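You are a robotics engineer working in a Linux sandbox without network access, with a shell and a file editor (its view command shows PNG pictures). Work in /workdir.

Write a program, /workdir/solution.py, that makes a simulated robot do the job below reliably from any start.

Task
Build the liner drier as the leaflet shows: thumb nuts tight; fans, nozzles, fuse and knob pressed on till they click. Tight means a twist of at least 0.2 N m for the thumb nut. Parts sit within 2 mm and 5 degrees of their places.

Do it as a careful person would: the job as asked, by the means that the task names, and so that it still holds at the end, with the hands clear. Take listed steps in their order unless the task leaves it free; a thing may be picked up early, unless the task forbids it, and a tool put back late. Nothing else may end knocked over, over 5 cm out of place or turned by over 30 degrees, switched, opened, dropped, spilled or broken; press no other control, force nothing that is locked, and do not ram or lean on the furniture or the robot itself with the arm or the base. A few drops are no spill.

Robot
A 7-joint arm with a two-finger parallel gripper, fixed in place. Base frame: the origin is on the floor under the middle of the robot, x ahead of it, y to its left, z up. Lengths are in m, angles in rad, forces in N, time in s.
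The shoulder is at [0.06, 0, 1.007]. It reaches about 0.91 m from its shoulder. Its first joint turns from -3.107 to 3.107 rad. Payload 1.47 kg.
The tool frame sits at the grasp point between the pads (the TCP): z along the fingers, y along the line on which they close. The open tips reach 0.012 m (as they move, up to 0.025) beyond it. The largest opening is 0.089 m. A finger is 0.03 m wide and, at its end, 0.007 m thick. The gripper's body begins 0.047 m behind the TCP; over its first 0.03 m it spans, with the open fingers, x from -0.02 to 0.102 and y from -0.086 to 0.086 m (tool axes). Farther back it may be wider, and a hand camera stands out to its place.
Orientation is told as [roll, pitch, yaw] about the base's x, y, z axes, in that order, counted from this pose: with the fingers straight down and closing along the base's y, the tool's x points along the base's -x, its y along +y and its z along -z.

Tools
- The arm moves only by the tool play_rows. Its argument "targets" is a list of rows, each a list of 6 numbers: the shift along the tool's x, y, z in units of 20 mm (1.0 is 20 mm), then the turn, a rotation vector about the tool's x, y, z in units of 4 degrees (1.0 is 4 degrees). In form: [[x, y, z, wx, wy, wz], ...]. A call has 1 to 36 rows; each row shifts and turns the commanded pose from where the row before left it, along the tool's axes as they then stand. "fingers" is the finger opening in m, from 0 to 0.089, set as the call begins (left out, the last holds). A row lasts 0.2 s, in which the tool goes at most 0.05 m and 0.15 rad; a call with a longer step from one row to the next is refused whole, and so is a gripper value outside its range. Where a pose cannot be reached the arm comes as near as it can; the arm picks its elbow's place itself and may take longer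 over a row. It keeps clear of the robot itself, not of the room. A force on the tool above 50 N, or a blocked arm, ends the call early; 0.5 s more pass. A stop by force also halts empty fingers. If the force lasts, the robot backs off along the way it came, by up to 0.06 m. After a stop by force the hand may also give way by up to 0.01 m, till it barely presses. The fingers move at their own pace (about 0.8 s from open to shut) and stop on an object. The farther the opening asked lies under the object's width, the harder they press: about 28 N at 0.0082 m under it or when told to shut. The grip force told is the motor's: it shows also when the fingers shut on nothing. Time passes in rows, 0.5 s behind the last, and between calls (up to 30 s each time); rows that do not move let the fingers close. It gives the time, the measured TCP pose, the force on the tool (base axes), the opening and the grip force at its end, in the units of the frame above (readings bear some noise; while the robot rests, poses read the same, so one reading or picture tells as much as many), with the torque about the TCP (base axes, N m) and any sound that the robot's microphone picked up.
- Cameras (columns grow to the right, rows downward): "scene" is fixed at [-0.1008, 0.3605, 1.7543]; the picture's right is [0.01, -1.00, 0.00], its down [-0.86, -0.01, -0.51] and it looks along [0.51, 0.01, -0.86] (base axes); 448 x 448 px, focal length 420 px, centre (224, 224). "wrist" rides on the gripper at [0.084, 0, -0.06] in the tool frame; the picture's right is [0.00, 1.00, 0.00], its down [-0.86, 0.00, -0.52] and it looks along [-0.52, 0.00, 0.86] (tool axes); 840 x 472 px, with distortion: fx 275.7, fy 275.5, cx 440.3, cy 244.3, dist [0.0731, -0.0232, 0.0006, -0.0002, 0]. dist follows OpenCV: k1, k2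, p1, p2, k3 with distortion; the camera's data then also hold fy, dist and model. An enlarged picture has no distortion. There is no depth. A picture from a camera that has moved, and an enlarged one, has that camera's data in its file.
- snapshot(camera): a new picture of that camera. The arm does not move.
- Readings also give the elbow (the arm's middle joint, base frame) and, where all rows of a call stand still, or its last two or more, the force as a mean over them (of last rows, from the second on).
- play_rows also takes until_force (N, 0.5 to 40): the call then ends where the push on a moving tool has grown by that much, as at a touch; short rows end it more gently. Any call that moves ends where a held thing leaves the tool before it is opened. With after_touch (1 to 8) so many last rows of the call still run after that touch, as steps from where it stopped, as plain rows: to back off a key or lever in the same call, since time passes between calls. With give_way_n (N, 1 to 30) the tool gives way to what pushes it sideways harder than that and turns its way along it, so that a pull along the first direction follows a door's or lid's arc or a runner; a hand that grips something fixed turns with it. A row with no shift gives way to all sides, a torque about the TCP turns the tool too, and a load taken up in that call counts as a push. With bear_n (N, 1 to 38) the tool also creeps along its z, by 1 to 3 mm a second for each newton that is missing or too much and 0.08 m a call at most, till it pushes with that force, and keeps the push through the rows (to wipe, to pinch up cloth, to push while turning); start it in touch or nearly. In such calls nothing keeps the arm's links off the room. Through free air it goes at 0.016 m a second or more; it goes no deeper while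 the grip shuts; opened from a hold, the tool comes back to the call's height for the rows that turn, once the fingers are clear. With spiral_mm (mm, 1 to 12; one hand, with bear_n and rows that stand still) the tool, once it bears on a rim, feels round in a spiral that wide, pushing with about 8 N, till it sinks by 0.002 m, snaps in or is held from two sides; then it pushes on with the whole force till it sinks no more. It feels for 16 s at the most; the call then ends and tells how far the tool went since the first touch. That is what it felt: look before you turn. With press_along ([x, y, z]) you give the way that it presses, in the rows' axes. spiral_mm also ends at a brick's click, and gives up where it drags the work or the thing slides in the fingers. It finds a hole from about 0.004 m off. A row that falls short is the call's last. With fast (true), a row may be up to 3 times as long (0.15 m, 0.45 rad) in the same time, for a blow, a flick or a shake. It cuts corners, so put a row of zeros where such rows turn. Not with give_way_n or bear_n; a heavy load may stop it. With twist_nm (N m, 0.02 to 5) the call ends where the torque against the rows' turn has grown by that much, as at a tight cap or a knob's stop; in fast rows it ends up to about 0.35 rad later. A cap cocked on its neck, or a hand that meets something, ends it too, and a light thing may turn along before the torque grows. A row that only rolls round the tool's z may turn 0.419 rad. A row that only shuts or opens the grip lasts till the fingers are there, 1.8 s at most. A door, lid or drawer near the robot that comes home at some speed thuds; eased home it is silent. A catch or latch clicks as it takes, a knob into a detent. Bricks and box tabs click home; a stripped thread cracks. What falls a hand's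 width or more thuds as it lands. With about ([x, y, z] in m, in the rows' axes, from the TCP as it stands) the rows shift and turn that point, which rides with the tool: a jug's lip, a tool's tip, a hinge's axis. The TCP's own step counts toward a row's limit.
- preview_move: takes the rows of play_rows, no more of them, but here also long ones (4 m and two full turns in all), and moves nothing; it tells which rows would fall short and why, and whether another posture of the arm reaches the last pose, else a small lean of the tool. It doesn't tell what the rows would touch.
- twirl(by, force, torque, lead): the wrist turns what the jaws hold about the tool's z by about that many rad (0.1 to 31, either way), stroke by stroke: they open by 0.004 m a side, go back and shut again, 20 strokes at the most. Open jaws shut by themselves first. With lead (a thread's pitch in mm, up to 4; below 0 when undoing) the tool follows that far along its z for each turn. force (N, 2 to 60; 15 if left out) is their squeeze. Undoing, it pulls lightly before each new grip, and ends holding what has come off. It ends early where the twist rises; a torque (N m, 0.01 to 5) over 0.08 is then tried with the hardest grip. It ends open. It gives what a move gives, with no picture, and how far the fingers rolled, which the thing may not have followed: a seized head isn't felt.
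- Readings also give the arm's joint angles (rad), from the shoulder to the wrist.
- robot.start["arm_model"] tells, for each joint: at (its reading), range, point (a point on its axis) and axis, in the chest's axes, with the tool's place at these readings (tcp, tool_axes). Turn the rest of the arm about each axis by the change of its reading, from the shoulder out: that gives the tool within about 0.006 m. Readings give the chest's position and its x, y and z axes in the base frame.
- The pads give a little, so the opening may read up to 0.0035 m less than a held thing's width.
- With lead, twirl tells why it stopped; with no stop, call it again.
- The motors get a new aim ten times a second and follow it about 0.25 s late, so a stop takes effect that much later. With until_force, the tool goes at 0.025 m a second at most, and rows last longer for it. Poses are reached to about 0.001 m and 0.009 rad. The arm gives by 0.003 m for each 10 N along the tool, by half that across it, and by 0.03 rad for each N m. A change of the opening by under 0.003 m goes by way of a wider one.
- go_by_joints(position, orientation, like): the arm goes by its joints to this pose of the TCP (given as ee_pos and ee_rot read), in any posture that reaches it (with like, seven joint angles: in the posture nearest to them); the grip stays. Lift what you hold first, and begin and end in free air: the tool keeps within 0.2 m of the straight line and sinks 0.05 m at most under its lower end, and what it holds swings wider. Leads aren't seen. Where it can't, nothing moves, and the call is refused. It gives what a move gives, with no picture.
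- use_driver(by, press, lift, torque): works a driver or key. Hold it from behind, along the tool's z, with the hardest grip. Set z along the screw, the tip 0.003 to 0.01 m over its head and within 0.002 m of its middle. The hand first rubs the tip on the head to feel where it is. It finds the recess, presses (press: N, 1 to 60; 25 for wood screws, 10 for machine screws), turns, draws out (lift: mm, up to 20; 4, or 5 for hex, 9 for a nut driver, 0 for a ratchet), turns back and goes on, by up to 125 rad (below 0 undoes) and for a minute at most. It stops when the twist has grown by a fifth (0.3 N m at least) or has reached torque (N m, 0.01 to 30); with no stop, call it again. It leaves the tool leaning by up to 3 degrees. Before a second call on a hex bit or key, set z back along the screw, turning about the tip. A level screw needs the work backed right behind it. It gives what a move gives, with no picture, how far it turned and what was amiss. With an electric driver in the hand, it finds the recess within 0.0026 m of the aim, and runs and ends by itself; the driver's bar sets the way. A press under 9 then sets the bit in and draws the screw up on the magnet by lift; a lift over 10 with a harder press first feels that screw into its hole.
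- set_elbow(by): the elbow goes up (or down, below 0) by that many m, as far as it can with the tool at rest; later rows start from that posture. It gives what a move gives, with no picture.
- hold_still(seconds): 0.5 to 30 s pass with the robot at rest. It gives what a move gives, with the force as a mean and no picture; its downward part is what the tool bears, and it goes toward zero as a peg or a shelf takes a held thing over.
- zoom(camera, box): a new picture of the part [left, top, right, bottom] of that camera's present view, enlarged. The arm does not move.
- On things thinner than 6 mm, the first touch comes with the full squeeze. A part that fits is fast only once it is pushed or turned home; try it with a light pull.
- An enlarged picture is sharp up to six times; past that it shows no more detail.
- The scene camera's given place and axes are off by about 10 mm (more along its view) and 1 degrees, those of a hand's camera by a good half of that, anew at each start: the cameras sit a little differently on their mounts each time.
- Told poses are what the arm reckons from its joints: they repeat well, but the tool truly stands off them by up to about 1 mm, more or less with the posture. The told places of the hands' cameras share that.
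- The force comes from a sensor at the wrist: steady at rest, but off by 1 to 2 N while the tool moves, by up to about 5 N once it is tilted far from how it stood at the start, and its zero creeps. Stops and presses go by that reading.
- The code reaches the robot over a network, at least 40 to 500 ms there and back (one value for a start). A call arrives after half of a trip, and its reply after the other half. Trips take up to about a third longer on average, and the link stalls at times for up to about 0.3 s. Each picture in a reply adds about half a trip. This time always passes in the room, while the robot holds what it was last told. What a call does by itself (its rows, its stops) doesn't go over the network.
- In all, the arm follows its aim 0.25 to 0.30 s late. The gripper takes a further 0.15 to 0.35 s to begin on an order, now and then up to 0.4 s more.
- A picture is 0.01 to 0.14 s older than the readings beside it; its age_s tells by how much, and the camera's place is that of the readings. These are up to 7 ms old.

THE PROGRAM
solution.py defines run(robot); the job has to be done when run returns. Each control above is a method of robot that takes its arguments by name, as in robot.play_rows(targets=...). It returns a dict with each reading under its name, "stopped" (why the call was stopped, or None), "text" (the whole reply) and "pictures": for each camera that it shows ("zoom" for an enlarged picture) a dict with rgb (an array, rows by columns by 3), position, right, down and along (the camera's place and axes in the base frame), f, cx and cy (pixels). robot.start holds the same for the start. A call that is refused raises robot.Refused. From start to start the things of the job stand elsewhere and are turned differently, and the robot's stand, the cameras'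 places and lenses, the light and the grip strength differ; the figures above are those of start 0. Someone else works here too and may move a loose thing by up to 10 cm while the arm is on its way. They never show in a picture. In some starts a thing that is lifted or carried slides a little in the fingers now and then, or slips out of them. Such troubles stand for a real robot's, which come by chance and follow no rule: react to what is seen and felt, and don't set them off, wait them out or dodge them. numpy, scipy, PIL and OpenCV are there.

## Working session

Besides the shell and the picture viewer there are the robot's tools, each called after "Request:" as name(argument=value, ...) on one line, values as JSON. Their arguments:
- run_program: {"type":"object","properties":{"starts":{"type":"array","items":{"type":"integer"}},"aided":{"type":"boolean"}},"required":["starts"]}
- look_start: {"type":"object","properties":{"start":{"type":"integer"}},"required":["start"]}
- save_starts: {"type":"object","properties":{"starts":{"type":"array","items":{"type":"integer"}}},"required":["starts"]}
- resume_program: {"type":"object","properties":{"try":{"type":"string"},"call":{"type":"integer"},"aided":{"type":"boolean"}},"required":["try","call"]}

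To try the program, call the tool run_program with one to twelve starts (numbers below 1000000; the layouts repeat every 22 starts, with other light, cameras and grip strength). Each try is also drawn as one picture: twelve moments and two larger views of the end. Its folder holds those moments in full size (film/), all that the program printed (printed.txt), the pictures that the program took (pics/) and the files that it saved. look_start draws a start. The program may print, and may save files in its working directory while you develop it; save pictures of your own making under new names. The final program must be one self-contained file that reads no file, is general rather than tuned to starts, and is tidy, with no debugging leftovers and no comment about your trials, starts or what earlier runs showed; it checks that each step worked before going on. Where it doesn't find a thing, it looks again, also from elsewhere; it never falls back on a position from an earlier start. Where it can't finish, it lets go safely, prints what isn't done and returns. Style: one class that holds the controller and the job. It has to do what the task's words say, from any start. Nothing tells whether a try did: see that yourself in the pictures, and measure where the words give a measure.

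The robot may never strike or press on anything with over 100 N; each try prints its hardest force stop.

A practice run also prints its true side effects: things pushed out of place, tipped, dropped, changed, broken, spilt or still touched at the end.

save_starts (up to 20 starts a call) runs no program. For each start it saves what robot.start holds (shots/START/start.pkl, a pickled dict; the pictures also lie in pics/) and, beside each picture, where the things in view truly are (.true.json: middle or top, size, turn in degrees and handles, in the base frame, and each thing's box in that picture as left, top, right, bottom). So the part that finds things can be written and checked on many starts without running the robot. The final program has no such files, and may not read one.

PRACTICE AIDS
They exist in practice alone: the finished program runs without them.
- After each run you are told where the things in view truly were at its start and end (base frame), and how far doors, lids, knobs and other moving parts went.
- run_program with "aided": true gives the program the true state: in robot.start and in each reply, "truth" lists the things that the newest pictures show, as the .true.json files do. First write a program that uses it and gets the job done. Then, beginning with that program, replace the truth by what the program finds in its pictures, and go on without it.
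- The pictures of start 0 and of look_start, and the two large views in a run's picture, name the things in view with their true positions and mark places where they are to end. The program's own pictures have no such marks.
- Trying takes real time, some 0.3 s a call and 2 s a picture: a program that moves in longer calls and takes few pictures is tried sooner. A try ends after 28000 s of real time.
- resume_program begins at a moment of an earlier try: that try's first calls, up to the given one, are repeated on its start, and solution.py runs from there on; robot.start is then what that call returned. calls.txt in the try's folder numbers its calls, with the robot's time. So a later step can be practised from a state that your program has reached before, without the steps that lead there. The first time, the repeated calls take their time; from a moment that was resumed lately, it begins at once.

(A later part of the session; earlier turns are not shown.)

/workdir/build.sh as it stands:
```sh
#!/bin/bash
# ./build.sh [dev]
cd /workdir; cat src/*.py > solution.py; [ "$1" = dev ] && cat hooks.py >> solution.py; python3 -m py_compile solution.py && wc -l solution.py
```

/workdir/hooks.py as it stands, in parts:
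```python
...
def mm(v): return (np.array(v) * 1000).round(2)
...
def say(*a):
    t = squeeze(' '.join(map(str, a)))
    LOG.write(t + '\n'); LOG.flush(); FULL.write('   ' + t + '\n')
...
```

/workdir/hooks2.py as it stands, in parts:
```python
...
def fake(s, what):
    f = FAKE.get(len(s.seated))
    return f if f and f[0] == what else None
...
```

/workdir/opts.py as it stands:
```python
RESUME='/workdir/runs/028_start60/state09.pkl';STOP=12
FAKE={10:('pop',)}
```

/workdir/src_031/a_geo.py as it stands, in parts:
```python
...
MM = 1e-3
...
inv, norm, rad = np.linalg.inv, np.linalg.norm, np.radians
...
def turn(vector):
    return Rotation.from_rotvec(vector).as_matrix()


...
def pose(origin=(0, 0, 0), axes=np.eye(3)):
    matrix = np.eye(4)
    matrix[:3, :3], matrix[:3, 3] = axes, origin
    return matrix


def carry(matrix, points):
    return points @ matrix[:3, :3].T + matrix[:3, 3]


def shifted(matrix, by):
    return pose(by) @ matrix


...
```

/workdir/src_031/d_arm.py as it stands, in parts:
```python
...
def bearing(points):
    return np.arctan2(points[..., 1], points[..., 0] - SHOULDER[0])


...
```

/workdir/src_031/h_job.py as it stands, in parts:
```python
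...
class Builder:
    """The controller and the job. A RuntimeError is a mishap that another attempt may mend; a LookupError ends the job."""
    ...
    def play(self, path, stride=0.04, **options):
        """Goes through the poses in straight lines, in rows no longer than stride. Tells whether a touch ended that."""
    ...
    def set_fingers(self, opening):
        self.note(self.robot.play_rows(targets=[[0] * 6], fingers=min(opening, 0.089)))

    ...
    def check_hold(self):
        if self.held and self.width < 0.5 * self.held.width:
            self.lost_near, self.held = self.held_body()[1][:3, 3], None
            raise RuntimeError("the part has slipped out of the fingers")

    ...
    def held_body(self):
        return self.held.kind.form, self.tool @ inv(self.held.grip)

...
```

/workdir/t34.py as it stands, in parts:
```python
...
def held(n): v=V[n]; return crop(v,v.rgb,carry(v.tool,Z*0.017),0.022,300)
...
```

View /workdir/runs/032_start60/film.png

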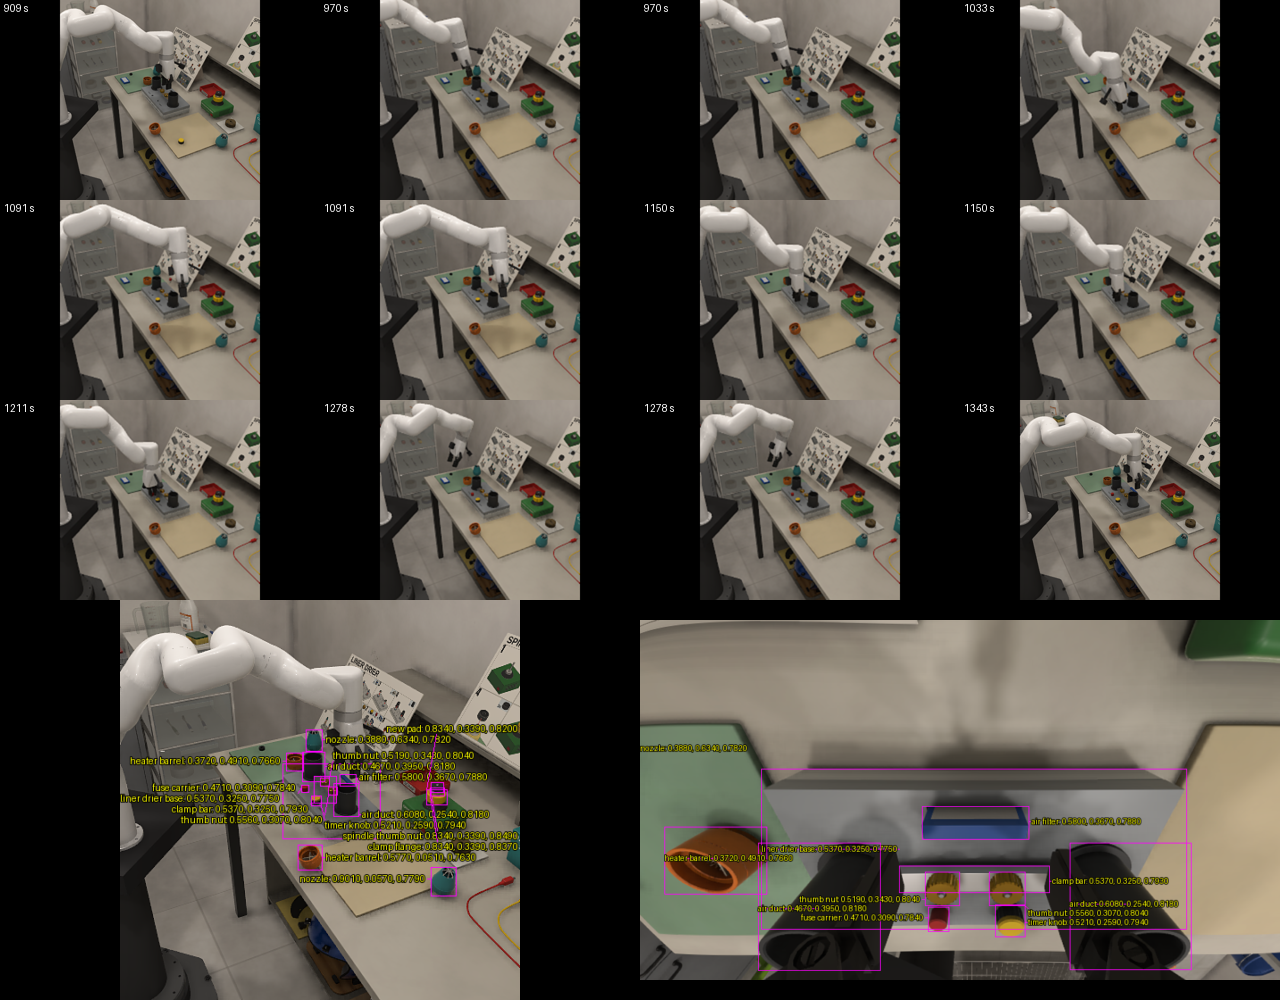

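```bash
cd /workdir && cat >> hooks2.py <<'EOF'
_travel2 = Builder.travel
def _tv2(s, goal, opening=None):
    f = s.held and fake(s, 'dropat')
    if f:
        del FAKE[len(s.seated)]
        body = s.held_body()[1]
        at = carry(s.site.base, np.array(f[1]) * MM)
        place = pose(at, turn(Z * (bearing(at) - bearing(body[:3, 3]))) @ body[:3, :3])
        _travel2(s, place @ s.held.grip)
        say('FAKE DROP at', mm(carry(inv(s.site.base), s.held_body()[1][:3, 3])))
        s.set_fingers(s.width + 0.01); s.play([shifted(s.tool, Z * 0.03)]) if 0 else None; s.set_fingers(0); s.check_hold()
    return _travel2(s, goal, opening)
Builder.travel = _tv2
EOF
echo "RESUME='/workdir/runs/028_start60/state09.pkl';STOP=13
FAKE={9:('dropat',(161,-8,70)),10:('dropat',(156,5,70)),12:('dropat',(0,108,60))}" > opts.py; ./build.sh dev; pkill -f t52.py; cat v/rec2.txt | awk '{print $2,$3}' | sort | uniq -c
```

```text
2010 solution.py
      3 LOOP 4
    294 ok 0
      6 ok 1
```

Request:
resume_program(try="028_start60", call=317)

```text
start 60: the program ran to its end; ended at 1367 s after 256 calls; force stops 0; side effects: none; picture: runs/033_start60/film.png
truly, at the start (base frame, m): liner drier base middle [0.537, 0.325, 0.775], turned -45.0 degrees; fan motor middle [0.434, 0.16, 0.765], turned 165.0 degrees; air duct middle [0.34, 0.295, 0.773], turned 41.0 degrees; heater barrel middle [0.372, 0.491, 0.766], turned 128.0 degrees; fan motor middle [0.729, 0.308, 0.765], turned -50.0 degrees; air duct middle [0.742, 0.166, 0.781], turned 169.0 degrees; heater barrel middle [0.577, 0.051, 0.763], turned -164.0 degrees; clamp bar middle [0.843, -0.064, 0.749], turned -72.0 degrees; air filter middle [0.224, 0.472, 0.754], turned -45.0 degrees; fan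 middle [0.587, 0.467, 0.748], turned -40.0 degrees; nozzle middle [0.388, 0.634, 0.782], turned -5.0 degrees; thumb nut middle [0.719, 0.394, 0.746], turned 74.0 degrees; fan middle [0.496, 0.132, 0.748], turned 119.0 degrees; nozzle middle [0.901, 0.057, 0.779], turned 50.0 degrees; thumb nut middle [0.736, -0.129, 0.746], turned 119.0 degrees; timer knob middle [0.718, 0.013, 0.756], turned -67.0 degrees
truly, at the end (base frame, m): liner drier base middle [0.537, 0.325, 0.775], turned -45.0 degrees; air duct middle [0.467, 0.395, 0.818], turned 31.0 degrees; heater barrel middle [0.467, 0.395, 0.861], turned 109.0 degrees; air duct middle [0.608, 0.254, 0.818], turned 173.0 degrees; heater barrel middle [0.577, 0.051, 0.763], turned -164.0 degrees; clamp bar middle [0.536, 0.325, 0.793], turned 135.0 degrees; air filter middle [0.58, 0.367, 0.788], turned 135.0 degrees; nozzle middle [0.388, 0.634, 0.782], turned -5.0 degrees; thumb nut middle [0.556, 0.306, 0.804], turned 32.0 degrees; fan middle [0.466, 0.396, 0.813], turned 151.0 degrees; nozzle middle [0.901, 0.057, 0.779], turned 50.0 degrees; thumb nut middle [0.519, 0.343, 0.804], turned 139.0 degrees; timer knob middle [0.521, 0.259, 0.794], turned -69.0 degrees; fuse carrier middle [0.471, 0.309, 0.784], turned -96.0 degrees; green parts board middle [0.308, 0.527, 0.749], turned -45.0 degrees; liner drier leaflet middle [0.556, 0.691, 0.873], turned -45.0 degrees
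knob: the part has slipped out of the fingers
fuse: the part has slipped out of the fingers
heater barrel: the part has slipped out of the fingers
```

```bash
cd /workdir; cat runs/033_start60/log.txt | grep -v "^locate\|^base\|^grip\|^seat\|^#" | cut -c1-160
```

```text
=== step 9 knob call 317 cpu 0
plan 0.43 final grip [-9. 0. 26.] [0. 0. 0.] r0.65 lean 0
FAKE DROP at [160.06 -8.63 70.56]
!! knob: the part has slipped out of the fingers
review 334 gone [] new [('knob', 0.48, [635.0, 167.0, 753.0], 90)] missing []
plan 0.80 loose grip [22. 0. 2.] [0. 90. 0.] r0.60 lean 0
plan 0.81 loose grip [22. 0. 2.] [0. 90. 0.] r0.60 lean 0
put down 355
plan 3.35 loose grip [-17. 0. 18.] [0. -70. 0.] r0.65 lean 20
put down 371
plan 0.42 final grip [-9. 0. 26.] [0. 0. 0.] r0.45 lean 0
MOVED share 0.78 [-7.18 0.08 0.01] [-0. -0. -0.] tilt 0.0
plan 0.42 final grip [-9. 0. 26.] [0. 0. 0.] r0.46 lean 0
inspect HOME knob share 0.67 [-0. -0.7 0.1] tilt 0.7
=== step 10 fuse call 400 cpu 19
plan 1.06 final grip [3. 0. 42.] [0. 0. 0.] r0.72 lean 0
FAKE DROP at [156.27 4.75 70.81]
!! fuse: the part has slipped out of the fingers
review 417 gone [] new [('fuse', 0.54, [643.0, 215.0, 749.0], 90)] missing []
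plan none
shoved 424
review 428 gone [] new [('fuse', 0.52, [570.0, 155.0, 750.0], 95)] missing []
plan none
shoved 435
review 439 gone [] new [('fuse', 0.55, [518.0, 157.0, 749.0], 93)] missing []
plan 0.40 loose grip [-19. 0. 18.] [0. -90. 0.] r0.49 lean 3
put down 455
plan 3.90 grip [-23. 0. 28.] [0. -65. 0.] r0.46 lean 24
SLID share 0.84 [1.9 0.2 2.8] [-0.1 1.9 -0.2]
put down 471
plan 0.30 final grip [-3. 0. 42.] [0. 0. 0.] r0.65 lean 0
inspect HOME fuse share 0.66 [-0.7 -1.5 -1. ] tilt 0.7
=== step 11 filter call 497 cpu 41
plan 3.98 grip [-0. -20. 33.] [51. -51. 79.] r0.51 lean 24
put down 513
plan 0.09 final grip [0. 0. 38.] [0. 0. 90.] r0.49 lean 0
SLID share 0.53 [-0.4 -0.6 4. ] [-0.2 0. -0.2]
inspect HOME filt share 0.61 [-0.1 0.7 -1.8] tilt 2.5
=== step 12 heater barrel call 536 cpu 46
plan 0.02 final grip [0. 0. 32.] [0. 0. 0.] r0.58 lean 0
FAKE DROP at [0.11 107.48 60.08]
!! heater barrel: the part has slipped out of the fingers
review 553 gone [] new [('heater barrel', 0.58, [615.0, 401.0, 740.0], 0)] missing []
plan 0.02 final grip [0. 0. 32.] [0. 0. 0.] r0.69 lean 0
inspect HOME heat share 0.61 [0.8 -0.6 0.1] tilt 0.3
end cpu 54
```

```bash
cd /workdir; ./build.sh; python3 unused.py; awk 'length>130' solution.py; grep -n "#" solution.py | cut -c1-170; grep -n "open(\|print(\|import \|pickle\|truth" solution.py | cut -c1-140; sed -n 20,177p src/a_geo.py
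```

```text
1921 solution.py
unused global run
unused func run
unused func __init__
22:# ---------------------------------------------------------------- poses (4 x 4 matrices)
75:# ---------------------------------------------------------------- shapes (given in mm, kept in m)
76:# A shape is a set of solids with the edges that a camera may see on them. An edge sample is a row of
77:# nine numbers: its place, its direction, and the way out of the solid.
178:# ---------------------------------------------------------------- the kit, the bench and the hand
255:# The bench's frame has x along the front edge and y toward the back. What stands along the back is kept clear of.
289:# ---------------------------------------------------------------- pictures and shape fitting
410:# ---------------------------------------------------------------- the arm
479:# ---------------------------------------------------------------- the height map of the bench
576:# ---------------------------------------------------------------- finding things
701:            length, least = norm(tint, axis=-1), np.where(rgb.max(axis=2) > 245, 0.17, 0.33)  # glare bleaches a colour
925:# ---------------------------------------------------------------- planning grips and paths
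1216:# ---------------------------------------------------------------- the job
1238:LEVEL = 0.01, 0.01, 0.001, 0.004, 0.004, 0.1  # how far the base may lie from where it is sought, as fit() takes it
1241:NUT_TORQUES = 0.3, 0.26, 0.23, NUT_TIGHT, 0.1  # asked for in turn, as long as the pads slip on the nut
1242:NUT_OPENING, NUT_HOLD = 0.035, 0.0047  # the tips take a nut this far over its underside, so that the fingers pass the ducts
1257:    # -------- moving
1264:        if snap != pop:  # a part snaps as it clicks home and pops as it springs loose; then it has to come off to click anew
1328:    # -------- taking pictures
1395:    # -------- keeping track of things
1587:    # -------- handling loose parts
1705:    # -------- building parts in
1760:        upside_down = job.kind is NUT and gap() < -0.003  # it looks the same either way up, but then its thread doesn't catch
7:from functools import lru_cache
8:from itertools import islice, product, zip_longest
9:from types import SimpleNamespace as Record
11:import cv2
12:import numpy as np
13:from scipy import ndimage
14:from scipy.optimize import least_squares
15:from scipy.spatial.transform import Rotation
1879:                print(f"{job.kind.name}: {mishap}")
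1901:                print(f"standing clear: {mishap}")
1912:            print(f"Stopped: {trouble}.")
1915:        print(f"Not in place: {', '.join(undone)}." if undone else "All parts of the liner drier are in place.")
1917:            print(f"In place, but not heard to click or felt to be tight: {', '.join(self.unsure)}.")


# ---------------------------------------------------------------- poses (4 x 4 matrices)

def unit(v):
    return v / np.maximum(norm(v, axis=-1, keepdims=True), 1e-12)


def turn(vector):
    return Rotation.from_rotvec(vector).as_matrix()


def turn_of(matrix):
    return Rotation.from_matrix(matrix[:3, :3]).as_rotvec()


def heading(angle):
    return np.stack([np.cos(angle), np.sin(angle), np.zeros_like(angle)], axis=-1)


def pose(origin=(0, 0, 0), axes=np.eye(3)):
    matrix = np.eye(4)
    matrix[:3, :3], matrix[:3, 3] = axes, origin
    return matrix


def carry(matrix, points):
    return points @ matrix[:3, :3].T + matrix[:3, 3]


def shifted(matrix, by):
    return pose(by) @ matrix


def nudged(matrix, step):
    """The pose shifted by step[:3] and turned about its own origin by step[3:6], in base axes."""
    return pose(matrix[:3, 3] + step[:3], turn(step[3:6]) @ matrix[:3, :3])


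def swing(start, end):
    """The shortest turn that takes one direction to another."""
    axis = np.cross(start, end)
    if norm(axis) < 1e-9:
        axis = np.cross(start, X if abs(start[0]) < 0.9 else Y)
    return turn(unit(axis) * angle_between(start, end))


def angle_between(a, b):
    return np.arccos(np.clip(np.sum(unit(a) * unit(b), axis=-1), -1, 1))


def wrap(angle):
    return (angle + np.pi) % (2 * np.pi) - np.pi


# ---------------------------------------------------------------- shapes (given in mm, kept in m)
# A shape is a set of solids with the edges that a camera may see on them. An edge sample is a row of
# nine numbers: its place, its direction, and the way out of the solid.

def line(start, end, out=Z, spacing=3.0):
    start, end = np.array(start, float), np.array(end, float)
    count = int(np.clip(norm(end - start) / spacing, 3, 40))
    places = start + np.outer((np.arange(count) + 0.5) / count, end - start)
    return np.hstack([places * MM, np.tile(np.r_[unit(end - start), unit(np.array(out, float))], (count, 1))])


def circle(radius, centre, out=(0, 1)):
    count = int(np.clip(3 * radius, 16, 48))
    spoke = heading(np.arange(count) * 2 * np.pi / count + radius)
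    return np.hstack([(spoke * radius + centre) * MM, np.cross(Z, spoke), unit(spoke * out[0] + Z * out[1])])


def rectangle(x, y, z, out=Z):
    corners = [(x[0], y[0], z), (x[1], y[0], z), (x[1], y[1], z), (x[0], y[1], z)]
    return np.vstack([line(corners[i - 1], corners[i], out) for i in range(4)])


def turned(profile, at=(0, 0, 0)):
    """A turned solid from its outline of (radius, height) corners: up the outside, down the inside."""
    profile = np.array(profile, float)
    along = unit(np.roll(profile, -1, axis=0) - profile)
    normals = np.c_[along[:, 1], -along[:, 0]]
    edges = [circle(r, np.add(at, Z * z), normals[i] + normals[i - 1]) for i, (r, z) in enumerate(profile) if r > 0]
    reach = profile[:, 0].max()
    return Record(profile=profile * MM, normals=normals, at=np.array(at) * MM, edges=np.vstack(edges),
                  low=np.add(at, [-reach, -reach, profile[:, 1].min()]) * MM,
                  high=np.add(at, [reach, reach, profile[:, 1].max()]) * MM)


def block(x, y, z):
    limits, edges = np.array([sorted(x), sorted(y), sorted(z)], float), []
    for axis in range(3):
        for a, b in ((0, 0), (0, 1), (1, 0), (1, 1)):
            sides = np.roll([0, a, b], axis)
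            start, out = limits[[0, 1, 2], sides], np.roll([0, 2 * a - 1, 2 * b - 1], axis)
            edges.append(line(start, start + np.eye(3)[axis] * np.ptp(limits[axis]), out))
    return Record(profile=None, edges=np.vstack(edges), low=limits[:, 0] * MM, high=limits[:, 1] * MM)


def shape(*solids, marks=(), bulk=()):
    """Marks are further edges on the solids; bulk takes up room but shows no edges and hides nothing."""
    whole = [*solids, *bulk]
    low, high = np.min([s.low for s in whole], axis=0), np.max([s.high for s in whole], axis=0)
    return Record(solids=solids, whole=whole, edges=np.vstack([s.edges for s in solids] + list(marks)), low=low, high=high,
                  middle=(low + high) / 2, radius=norm(high - low) / 2, skins={})


def outline(solid, eye):
    """Edge samples along the two lines where a turned solid's sides curve out of the eye's sight."""
    rows, eye = [np.empty((0, 9))], eye - solid.at
    for start, end, (nr, nz) in zip(solid.profile, np.roll(solid.profile, -1, axis=0), solid.normals):
        length = norm(end - start)
        cosine = (nr * start[0] - nz * (eye[2] - start[1])) / max(nr * np.hypot(*eye[:2]), 1e-9)
        if nr > 0.1 and length > 2.5 * MM and abs(cosine) < 1:
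            count = int(max(3, length / (2 * MM)))
            r, z = (start + np.outer((np.arange(count) + 0.5) / count, end - start)).T
            for side in (-1, 1):
                spoke = heading(np.arctan2(eye[1], eye[0]) + side * np.arccos(cosine))
                fixed = np.tile(np.r_[nr * Z - nz * spoke, nr * spoke + nz * Z], (count, 1))
                rows.append(np.hstack([np.outer(r, spoke) + np.outer(z, Z) + solid.at, fixed]))
    return np.vstack(rows)


def blocked(solid, points, eye):
    """Tells for each point whether the solid lies between it and the eye."""
    rays = eye - points + 1e-12
    near, far = (solid.low - points) / rays, (solid.high - points) / rays
    hit = np.maximum(np.minimum(near, far).max(axis=1), 0) < np.minimum(np.maximum(near, far).min(axis=1), 1)
    if solid.profile is None or not hit.any():
        return hit
    (px, py, pz), (dx, dy, dz) = (points[hit] - solid.at).T[:, :, None], rays[hit].T[:, :, None]
    (r0, z0), (r1, z1) = solid.profile.T, np.roll(solid.profile, -1, axis=0).T
    flat = np.abs(z1 - z0) < 1e-6
    t = (z0 - pz) / dz
    radius = np.hypot(px + t * dx, py + t * dy)
    crossed = flat & (t > 0) & (t < 1) & ((radius - r0) * (radius - r1) < 0)
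    slope = (r1 - r0) / np.where(flat, 1, z1 - z0)
    r, dr = r0 + slope * (pz - z0), slope * dz
    a, b, c = dx * dx + dy * dy - dr * dr, px * dx + py * dy - r * dr, px * px + py * py - r * r
    square = b * b - a * c
    for side in (-1, 1):
        t = (side * np.sqrt(np.maximum(square, 0)) - b) / np.where(a == 0, 1e-15, a)
        crossed |= ~flat & (square > 0) & (t > 0) & (t < 1) & ((pz + t * dz - z0) * (pz + t * dz - z1) < 0)
    hit[hit] = crossed.any(axis=1)
    return hit


def hidden(points, eye, bodies):
    """Tells for each point whether one of the (shape, pose) bodies hides it from the eye."""
    result = np.zeros(len(points), bool)
    for form, place in bodies:
        back = inv(place)
        local_points, local_eye = carry(back, points), carry(back, eye)
        for solid in form.solids:
            result |= blocked(solid, local_points, local_eye)
    return result
```

Request:
run_program(starts=[20,21,61,62,63,66,67,68], aided=false)

```text
start 20: the program ran to its end; ended at 1111 s after 465 calls; force stops 0; side effects: none; picture: runs/034_start20/film.png
truly, at the start (base frame, m): liner drier base middle [0.494, 0.273, 0.775], turned -40.0 degrees; fan motor middle [0.408, 0.088, 0.765], turned 173.0 degrees; air duct middle [0.424, 0.487, 0.778], turned 138.0 degrees; heater barrel middle [0.268, 0.443, 0.766], turned -46.0 degrees; fan motor middle [0.455, 0.053, 0.765], turned -91.0 degrees; air duct middle [0.58, -0.022, 0.781], turned -30.0 degrees; heater barrel middle [0.796, 0.098, 0.764], turned 126.0 degrees; clamp bar middle [0.711, -0.104, 0.752], turned -136.0 degrees; air filter middle [0.153, 0.401, 0.754], turned -45.0 degrees; fan middle [0.079, 0.47, 0.756], turned 99.0 degrees; nozzle middle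 [0.188, 0.286, 0.779], turned 99.0 degrees; thumb nut middle [0.066, 0.395, 0.746], turned 94.0 degrees; fan middle [0.311, 0.194, 0.748], turned -100.0 degrees; nozzle middle [0.675, 0.046, 0.782], turned -70.0 degrees; thumb nut middle [0.723, -0.173, 0.746], turned -53.0 degrees; timer knob middle [0.715, -0.023, 0.756], turned -11.0 degrees
truly, at the end (base frame, m): liner drier base middle [0.494, 0.273, 0.775], turned -40.0 degrees; air duct middle [0.571, 0.208, 0.818], turned -26.0 degrees; heater barrel middle [0.418, 0.337, 0.861], turned -62.0 degrees; air duct middle [0.419, 0.337, 0.818], turned 5.0 degrees; heater barrel middle [0.572, 0.208, 0.861], turned 157.0 degrees; clamp bar middle [0.494, 0.272, 0.793], turned 140.0 degrees; air filter middle [0.534, 0.319, 0.788], turned 140.0 degrees; nozzle middle [0.572, 0.208, 0.906], turned 50.0 degrees; thumb nut middle [0.514, 0.256, 0.804], turned 24.0 degrees; nozzle middle [0.418, 0.337, 0.906], turned -33.0 degrees; thumb nut middle [0.474, 0.289, 0.804], turned -89.0 degrees; timer knob middle [0.484, 0.206, 0.794], turned 62.0 degrees; fuse carrier middle [0.43, 0.251, 0.784], turned 113.0 degrees; spindle thumb nut middle [0.764, 0.269, 0.849], turned -45.0 degrees; clamp flange middle [0.764, 0.269, 0.837], turned -45.0 degrees; new pad middle [0.764, 0.269, 0.82], turned -45.0 degrees
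All parts of the liner drier are in place.

start 21: the program ran to its end; ended at 1104 s after 475 calls; force stops 0; side effects: none; picture: runs/034_start21/film.png
truly, at the start (base frame, m): liner drier base middle [0.361, 0.431, 0.775], turned -45.0 degrees; fan motor middle [0.373, 0.592, 0.765], turned 81.0 degrees; air duct middle [0.196, 0.743, 0.781], turned 72.0 degrees; heater barrel middle [0.177, 0.555, 0.766], turned -104.0 degrees; fan motor middle [0.578, 0.325, 0.773], turned -142.0 degrees; air duct middle [0.502, 0.492, 0.773], turned 64.0 degrees; heater barrel middle [0.696, 0.269, 0.764], turned -71.0 degrees; clamp bar middle [0.412, 0.17, 0.752], turned -84.0 degrees; air filter middle [0.034, 0.576, 0.754], turned -49.0 degrees; fan middle [0.315, 0.257, 0.748], turned -81.0 degrees; nozzle middle [-0.01, 0.645, 0.782], turned -60.0 degrees; thumb nut middle [0.213, 0.389, 0.746], turned 95.0 degrees; fan middle [0.495, 0.038, 0.748], turned -161.0 degrees; nozzle middle [0.55, 0.093, 0.782], turned 64.0 degrees; thumb nut middle [0.607, 0.152, 0.754], turned 149.0 degrees; timer knob middle [0.528, 0.198, 0.756], turned -47.0 degrees
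truly, at the end (base frame, m): liner drier base middle [0.36, 0.431, 0.775], turned -45.0 degrees; air duct middle [0.431, 0.361, 0.818], turned 40.0 degrees; heater barrel middle [0.289, 0.502, 0.861], turned -117.0 degrees; air duct middle [0.29, 0.502, 0.818], turned 77.0 degrees; heater barrel middle [0.43, 0.361, 0.861], turned -29.0 degrees; clamp bar middle [0.36, 0.432, 0.793], turned -45.0 degrees; air filter middle [0.403, 0.474, 0.788], turned 135.0 degrees; nozzle middle [0.289, 0.502, 0.907], turned -88.0 degrees; thumb nut middle [0.379, 0.413, 0.804], turned 61.0 degrees; nozzle middle [0.43, 0.361, 0.906], turned 101.0 degrees; thumb nut middle [0.342, 0.45, 0.804], turned -153.0 degrees; timer knob middle [0.344, 0.366, 0.794], turned -29.0 degrees; fuse carrier middle [0.295, 0.415, 0.784], turned -101.0 degrees; spindle thumb nut middle [0.658, 0.445, 0.849], turned -45.0 degrees; clamp flange middle [0.658, 0.445, 0.837], turned -45.0 degrees
thumb nut: the part has slipped out of the fingers
All parts of the liner drier are in place.

start 61: the program ran to its end; ended at 1188 s after 488 calls; force stops 0; side effects: none; picture: runs/034_start61/film.png
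truly, at the start (base frame, m): liner drier base middle [0.458, 0.37, 0.775], turned -40.0 degrees; fan motor middle [0.187, 0.344, 0.765], turned 65.0 degrees; air duct middle [0.26, 0.596, 0.781], turned 141.0 degrees; heater barrel middle [0.042, 0.555, 0.764], turned -20.0 degrees; fan motor middle [0.493, 0.046, 0.765], turned 154.0 degrees; air duct middle [0.698, 0.196, 0.781], turned -45.0 degrees; heater barrel middle [0.64, 0.063, 0.766], turned -4.0 degrees; clamp bar middle [0.615, -0.063, 0.751], turned -79.0 degrees; air filter middle [0.134, 0.505, 0.754], turned -43.0 degrees; fan middle [0.335, 0.174, 0.748], turned -106.0 degrees; nozzle middle [0.331, 0.527, 0.782], turned -29.0 degrees; thumb nut middle [0.234, 0.742, 0.751], turned -133.0 degrees; fan middle [0.43, 0.091, 0.748], turned 92.0 degrees; nozzle middle [0.752, 0.081, 0.782], turned -163.0 degrees; thumb nut middle [0.365, 0.236, 0.746], turned 16.0 degrees; timer knob middle [0.545, 0.08, 0.756], turned -13.0 degrees
truly, at the end (base frame, m): liner drier base middle [0.457, 0.369, 0.775], turned -40.0 degrees; air duct middle [0.533, 0.305, 0.818], turned 98.0 degrees; heater barrel middle [0.533, 0.305, 0.861], turned -98.0 degrees; air duct middle [0.381, 0.435, 0.818], turned -9.0 degrees; heater barrel middle [0.38, 0.434, 0.861], turned 57.0 degrees; clamp bar middle [0.457, 0.37, 0.793], turned -41.0 degrees; air filter middle [0.497, 0.415, 0.788], turned -40.0 degrees; nozzle middle [0.38, 0.435, 0.907], turned -54.0 degrees; thumb nut middle [0.477, 0.353, 0.804], turned 50.0 degrees; nozzle middle [0.533, 0.305, 0.906], turned -143.0 degrees; thumb nut middle [0.438, 0.386, 0.804], turned 12.0 degrees; timer knob middle [0.447, 0.303, 0.794], turned 25.0 degrees; fuse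 carrier middle [0.393, 0.348, 0.784], turned 150.0 degrees; spindle thumb nut middle [0.728, 0.375, 0.849], turned -45.0 degrees; clamp flange middle [0.728, 0.375, 0.837], turned -45.0 degrees
All parts of the liner drier are in place.

start 62: the program ran to its end; ended at 1436 s after 595 calls; force stops 20, the hardest at 65 N; side effects: none; picture: runs/034_start62/film.png
truly, at the start (base frame, m): liner drier base middle [0.473, 0.317, 0.775], turned -42.0 degrees; fan motor middle [0.059, 0.456, 0.765], turned -119.0 degrees; air duct middle [0.356, 0.51, 0.781], turned -63.0 degrees; heater barrel middle [0.281, 0.453, 0.766], turned -83.0 degrees; fan motor middle [0.802, -0.021, 0.765], turned -20.0 degrees; air duct middle [0.733, 0.161, 0.781], turned -45.0 degrees; heater barrel middle [0.611, 0.03, 0.766], turned -118.0 degrees; clamp bar middle [0.64, 0.176, 0.752], turned 52.0 degrees; air filter middle [0.186, 0.488, 0.754], turned -45.0 degrees; fan middle [0.17, 0.371, 0.748], turned 29.0 degrees; nozzle middle [0.208, 0.647, 0.782], turned -22.0 degrees; thumb nut middle [0.301, 0.271, 0.746], turned 112.0 degrees; fan middle [0.728, -0.032, 0.754], turned 150.0 degrees; nozzle middle [0.833, 0.058, 0.779], turned 3.0 degrees; thumb nut middle [0.703, 0.259, 0.752], turned -150.0 degrees; timer knob middle [0.543, -0.028, 0.748], turned 0.0 degrees
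truly, at the end (base frame, m): liner drier base middle [0.473, 0.317, 0.775], turned -42.0 degrees; air duct middle [0.398, 0.384, 0.818], turned -65.0 degrees; air duct middle [0.547, 0.25, 0.818], turned -25.0 degrees; heater barrel middle [0.398, 0.383, 0.861], turned -65.0 degrees; clamp bar middle [0.472, 0.318, 0.793], turned -43.0 degrees; nozzle middle [0.398, 0.383, 0.905], turned -48.0 degrees; thumb nut middle [0.453, 0.335, 0.804], turned 101.0 degrees; nozzle middle [0.209, 0.465, 0.771], turned 91.0 degrees; thumb nut middle [0.492, 0.3, 0.804], turned -126.0 degrees; timer knob middle [0.46, 0.251, 0.794], turned 50.0 degrees; fuse carrier middle [0.408, 0.297, 0.784], turned -60.0 degrees; green parts board middle [0.269, 0.543, 0.749], turned -45.0 degrees
s are from after the stop); the commanded pose is now the measured one
nozzle: the arm was stopped: stopped in row 15: the force on the tool passed its limit at 63 N (the readings are from after the stop); the commanded pose is now the measured one
nozzle: the arm was stopped: stopped in row 15: the force on the tool passed its limit at 63 N (the readings are from after the stop); the commanded pose is now the measured one
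nozzle: the arm was stopped: stopped in row 14: the force on the tool passed its limit at 53 N (the readings are from after the stop); the commanded pose is now the measured one
nozzle: the arm was stopped: stopped in row 15: the force on the tool passed its limit at 60 N (the readings are from after the stop); the commanded pose is now the measured one
nozzle: the arm was stopped: stopped in row 14: the force on the tool passed its limit at 59 N (the readings are from after the stop); the commanded pose is now the measured one
nozzle: the arm was stopped: stopped in row 14: the force on the tool passed its limit at 54 N (the readings are from after the stop); the commanded pose is now the measured one
nozzle: the arm didn't get where it was sent
nozzle: the arm was stopped: stopped in row 15: the force on the tool passed its limit at 55 N (the readings are from after the stop); the commanded pose is now the measured one
nozzle: the arm was stopped: stopped in row 15: the force on the tool passed its limit at 53 N (the readings are from after the stop); the commanded pose is now the measured one
nozzle: the arm was stopped: stopped in row 14: the force on the tool passed its limit at 53 N (the readings are from after the stop); the commanded pose is now the measured one
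nozzle: the arm was stopped: stopped in row 15: the force on the tool passed its limit at 55 N (the readings are from after the stop); the commanded pose is now the measured one
nozzle: the arm was stopped: stopped in row 14: the force on the tool passed its limit at 57 N (the readings are from after the stop); the commanded pose is now the measured one
nozzle: the arm was stopped: stopped in row 15: the force on the tool passed its limit at 56 N (the readings are from after the stop); the commanded pose is now the measured one
nozzle: the arm was stopped: stopped in row 14: the force on the tool passed its limit at 50 N (the readings are from after the stop); the commanded pose is now the measured one
Stopped: the nozzle wouldn't go into its place.
Not in place: nozzle.

start 63: the program ran to its end; ended at 1382 s after 590 calls; force stops 0; side effects: none; picture: runs/034_start63/film.png
truly, at the start (base frame, m): liner drier base middle [0.373, 0.354, 0.775], turned 44.0 degrees; fan motor middle [0.307, 0.509, 0.773], turned 88.0 degrees; air duct middle [0.214, 0.6, 0.781], turned -39.0 degrees; heater barrel middle [0.024, 0.544, 0.763], turned 36.0 degrees; fan motor middle [0.697, 0.185, 0.773], turned -117.0 degrees; air duct middle [0.633, 0.237, 0.781], turned 140.0 degrees; heater barrel middle [0.457, 0.075, 0.762], turned 32.0 degrees; clamp bar middle [0.627, 0.016, 0.752], turned 13.0 degrees; air filter middle [0.118, 0.507, 0.754], turned -45.0 degrees; fan middle [0.233, 0.478, 0.756], turned 114.0 degrees; nozzle middle [0.155, 0.672, 0.782], turned 74.0 degrees; thumb nut middle [0.199, 0.343, 0.746], turned 149.0 degrees; fan middle [0.579, 0.462, 0.748], turned -36.0 degrees; nozzle middle [0.885, 0.162, 0.763], turned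 -22.0 degrees; thumb nut middle [0.794, 0.022, 0.746], turned 60.0 degrees; timer knob middle [0.501, 0.225, 0.748], turned -81.0 degrees
truly, at the end (base frame, m): liner drier base middle [0.373, 0.354, 0.775], turned 44.0 degrees; air duct middle [0.302, 0.285, 0.818], turned -63.0 degrees; heater barrel middle [0.302, 0.284, 0.861], turned -41.0 degrees; air duct middle [0.445, 0.423, 0.818], turned 168.0 degrees; heater barrel middle [0.445, 0.423, 0.861], turned 55.0 degrees; clamp bar middle [0.373, 0.354, 0.793], turned 44.0 degrees; air filter middle [0.332, 0.397, 0.788], turned 44.0 degrees; nozzle middle [0.302, 0.284, 0.906], turned 44.0 degrees; thumb nut middle [0.355, 0.336, 0.804], turned 73.0 degrees; fan middle [0.445, 0.423, 0.813], turned -40.0 degrees; nozzle middle [0.444, 0.423, 0.907], turned 110.0 degrees; thumb nut middle [0.392, 0.372, 0.804], turned -110.0 degrees; timer knob middle [0.439, 0.337, 0.794], turned -77.0 degrees; fuse carrier middle [0.388, 0.288, 0.784], turned -39.0 degrees; green parts board middle [0.202, 0.562, 0.749], turned -45.0 degrees
thumb nut: the part has slipped out of the fingers
thumb nut: the part has slipped out of the fingers
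thumb nut: the part has slipped out of the fingers
thumb nut: the part has slipped out of the fingers
nozzle: the part has slipped out of the fingers
All parts of the liner drier are in place.

start 66: the program ran to its end; ended at 1460 s after 564 calls; force stops 23, the hardest at 66 N; side effects: none; picture: runs/034_start66/film.png
truly, at the start (base frame, m): liner drier base middle [0.502, 0.361, 0.775], turned -45.0 degrees; fan motor middle [0.284, 0.557, 0.773], turned -26.0 degrees; air duct middle [0.299, 0.677, 0.781], turned -131.0 degrees; heater barrel middle [0.356, 0.601, 0.766], turned -26.0 degrees; fan motor middle [0.923, 0.138, 0.754], turned 89.0 degrees; air duct middle [0.769, 0.196, 0.781], turned -45.0 degrees; heater barrel middle [0.772, -0.069, 0.758], turned -72.0 degrees; clamp bar middle [0.716, 0.02, 0.752], turned 36.0 degrees; air filter middle [0.179, 0.503, 0.754], turned -43.0 degrees; fan middle [0.448, 0.175, 0.748], turned -93.0 degrees; nozzle middle [0.29, 0.384, 0.779], turned 124.0 degrees; thumb nut middle [0.642, 0.397, 0.746], turned -116.0 degrees; fan middle [0.349, 0.269, 0.748], turned 9.0 degrees; nozzle middle [0.906, 0.039, 0.763], turned -42.0 degrees; thumb nut middle [0.658, 0.075, 0.754], turned -67.0 degrees; timer knob middle [0.481, 0.105, 0.748], turned 173.0 degrees
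truly, at the end (base frame, m): 
he tool passed its limit at 66 N (the readings are from after the stop); the commanded pose is now the measured one
nozzle: the arm was stopped: stopped in row 14: the force on the tool passed its limit at 64 N (the readings are from after the stop); the commanded pose is now the measured one
nozzle: the arm was stopped: stopped in row 14: the force on the tool passed its limit at 65 N (the readings are from after the stop); the commanded pose is now the measured one
nozzle: the arm was stopped: stopped in row 14: the force on the tool passed its limit at 64 N (the readings are from after the stop); the commanded pose is now the measured one
nozzle: the arm was stopped: stopped in row 14: the force on the tool passed its limit at 65 N (the readings are from after the stop); the commanded pose is now the measured one
nozzle: the arm was stopped: stopped in row 14: the force on the tool passed its limit at 63 N (the readings are from after the stop); the commanded pose is now the measured one
nozzle: the arm was stopped: stopped in row 14: the force on the tool passed its limit at 65 N (the readings are from after the stop); the commanded pose is now the measured one
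nozzle: the arm was stopped: stopped in row 15: the force on the tool passed its limit at 60 N (the readings are from after the stop); the commanded pose is now the measured one
nozzle: the arm was stopped: stopped in row 14: the force on the tool passed its limit at 65 N (the readings are from after the stop); the commanded pose is now the measured one
nozzle: the arm was stopped: stopped in row 14: the force on the tool passed its limit at 65 N (the readings are from after the stop); the commanded pose is now the measured one
nozzle: the arm was stopped: stopped in row 15: the force on the tool passed its limit at 66 N (the readings are from after the stop); the commanded pose is now the measured one
nozzle: the arm was stopped: stopped in row 14: the force on the tool passed its limit at 66 N (the readings are from after the stop); the commanded pose is now the measured one
nozzle: the arm was stopped: stopped in row 14: the force on the tool passed its limit at 60 N (the readings are from after the stop); the commanded pose is now the measured one
nozzle: the arm was stopped: stopped in row 14: the force on the tool passed its limit at 66 N (the readings are from after the stop); the commanded pose is now the measured one
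Stopped: the nozzle wouldn't go into its place.
Not in place: nozzle.

start 67: the program ran to its end; ended at 1250 s after 492 calls; force stops 0; side effects: none; picture: runs/034_start67/film.png
truly, at the start (base frame, m): liner drier base middle [0.361, 0.361, 0.775], turned -45.0 degrees; fan motor middle [0.154, 0.314, 0.765], turned 99.0 degrees; air duct middle [0.106, 0.638, 0.781], turned -132.0 degrees; heater barrel middle [0.159, 0.471, 0.766], turned 170.0 degrees; fan motor middle [0.54, 0.328, 0.754], turned -129.0 degrees; air duct middle [0.497, 0.436, 0.773], turned 78.0 degrees; heater barrel middle [0.587, 0.095, 0.766], turned -121.0 degrees; clamp bar middle [0.498, 0.0, 0.752], turned -176.0 degrees; air filter middle [0.05, 0.508, 0.754], turned -43.0 degrees; fan middle [0.317, 0.207, 0.748], turned -31.0 degrees; nozzle middle [0.138, 0.712, 0.782], turned -48.0 degrees; thumb nut middle [0.205, 0.675, 0.754], turned -37.0 degrees; fan middle [0.356, 0.146, 0.748], turned 178.0 degrees; nozzle middle [0.653, -0.028, 0.774], turned 13.0 degrees; thumb nut middle [0.229, 0.261, 0.746], turned -41.0 degrees; timer knob middle [0.73, 0.111, 0.753], turned 48.0 degrees
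truly, at the end (base frame, m): liner drier base middle [0.36, 0.361, 0.775], turned -45.0 degrees; air duct middle [0.431, 0.29, 0.818], turned 169.0 degrees; heater barrel middle [0.29, 0.431, 0.861], turned 155.0 degrees; air duct middle [0.29, 0.431, 0.818], turned 97.0 degrees; heater barrel middle [0.431, 0.29, 0.861], turned -97.0 degrees; clamp bar middle [0.361, 0.361, 0.793], turned -45.0 degrees; air filter middle [0.404, 0.403, 0.788], turned -45.0 degrees; nozzle middle [0.43, 0.289, 0.907], turned -84.0 degrees; thumb nut middle [0.342, 0.379, 0.804], turned -55.0 degrees; nozzle middle [0.29, 0.431, 0.906], turned 68.0 degrees; thumb nut middle [0.379, 0.342, 0.804], turned -87.0 degrees; timer knob middle [0.344, 0.295, 0.794], turned 55.0 degrees; fuse carrier middle [0.295, 0.344, 0.784], turned 83.0 degrees; spindle thumb nut middle [0.658, 0.375, 0.849], turned -45.0 degrees; clamp flange middle [0.658, 0.375, 0.837], turned -45.0 degrees; new pad middle [0.658, 0.375, 0.82], turned -45.0 degrees
All parts of the liner drier are in place.

start 68: the program ran to its end; ended at 1102 s after 461 calls; force stops 0; side effects: none; picture: runs/034_start68/film.png
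truly, at the start (base frame, m): liner drier base middle [0.396, 0.272, 0.775], turned -116.0 degrees; fan motor middle [0.338, 0.465, 0.773], turned 154.0 degrees; air duct middle [0.251, 0.422, 0.781], turned 60.0 degrees; heater barrel middle [0.116, 0.339, 0.758], turned 20.0 degrees; fan motor middle [0.653, 0.256, 0.768], turned -122.0 degrees; air duct middle [0.537, 0.137, 0.781], turned 75.0 degrees; heater barrel middle [0.707, 0.102, 0.766], turned 81.0 degrees; clamp bar middle [0.59, 0.034, 0.752], turned 25.0 degrees; air filter middle [0.118, 0.436, 0.754], turned -45.0 degrees; fan middle [0.02, 0.423, 0.748], turned 56.0 degrees; nozzle middle [0.17, 0.63, 0.782], turned 22.0 degrees; thumb nut middle [0.057, 0.503, 0.754], turned -34.0 degrees; fan middle [0.593, -0.086, 0.756], turned 176.0 degrees; nozzle middle [0.708, -0.166, 0.774], turned -169.0 degrees; thumb nut middle [0.789, -0.053, 0.746], turned -114.0 degrees; timer knob middle [0.454, 0.069, 0.753], turned -31.0 degrees
truly, at the end (base frame, m): liner drier base middle [0.396, 0.271, 0.775], turned -116.0 degrees; air duct middle [0.353, 0.181, 0.818], turned 30.0 degrees; heater barrel middle [0.353, 0.182, 0.861], turned -30.0 degrees; air duct middle [0.439, 0.361, 0.818], turned 98.0 degrees; heater barrel middle [0.439, 0.361, 0.861], turned 119.0 degrees; clamp bar middle [0.397, 0.272, 0.793], turned 64.0 degrees; air filter middle [0.45, 0.245, 0.788], turned 65.0 degrees; nozzle middle [0.353, 0.182, 0.906], turned -23.0 degrees; thumb nut middle [0.407, 0.295, 0.804], turned -133.0 degrees; fan middle [0.439, 0.361, 0.813], turned -137.0 degrees; nozzle middle [0.439, 0.36, 0.906], turned -115.0 degrees; thumb nut middle [0.385, 0.248, 0.804], turned -40.0 degrees; timer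 knob middle [0.329, 0.265, 0.794], turned 70.0 degrees; fuse carrier middle [0.359, 0.328, 0.784], turned -169.0 degrees; spindle thumb nut middle [0.728, 0.304, 0.849], turned -45.0 degrees; clamp flange middle [0.728, 0.304, 0.837], turned -45.0 degrees
All parts of the liner drier are in place.
```

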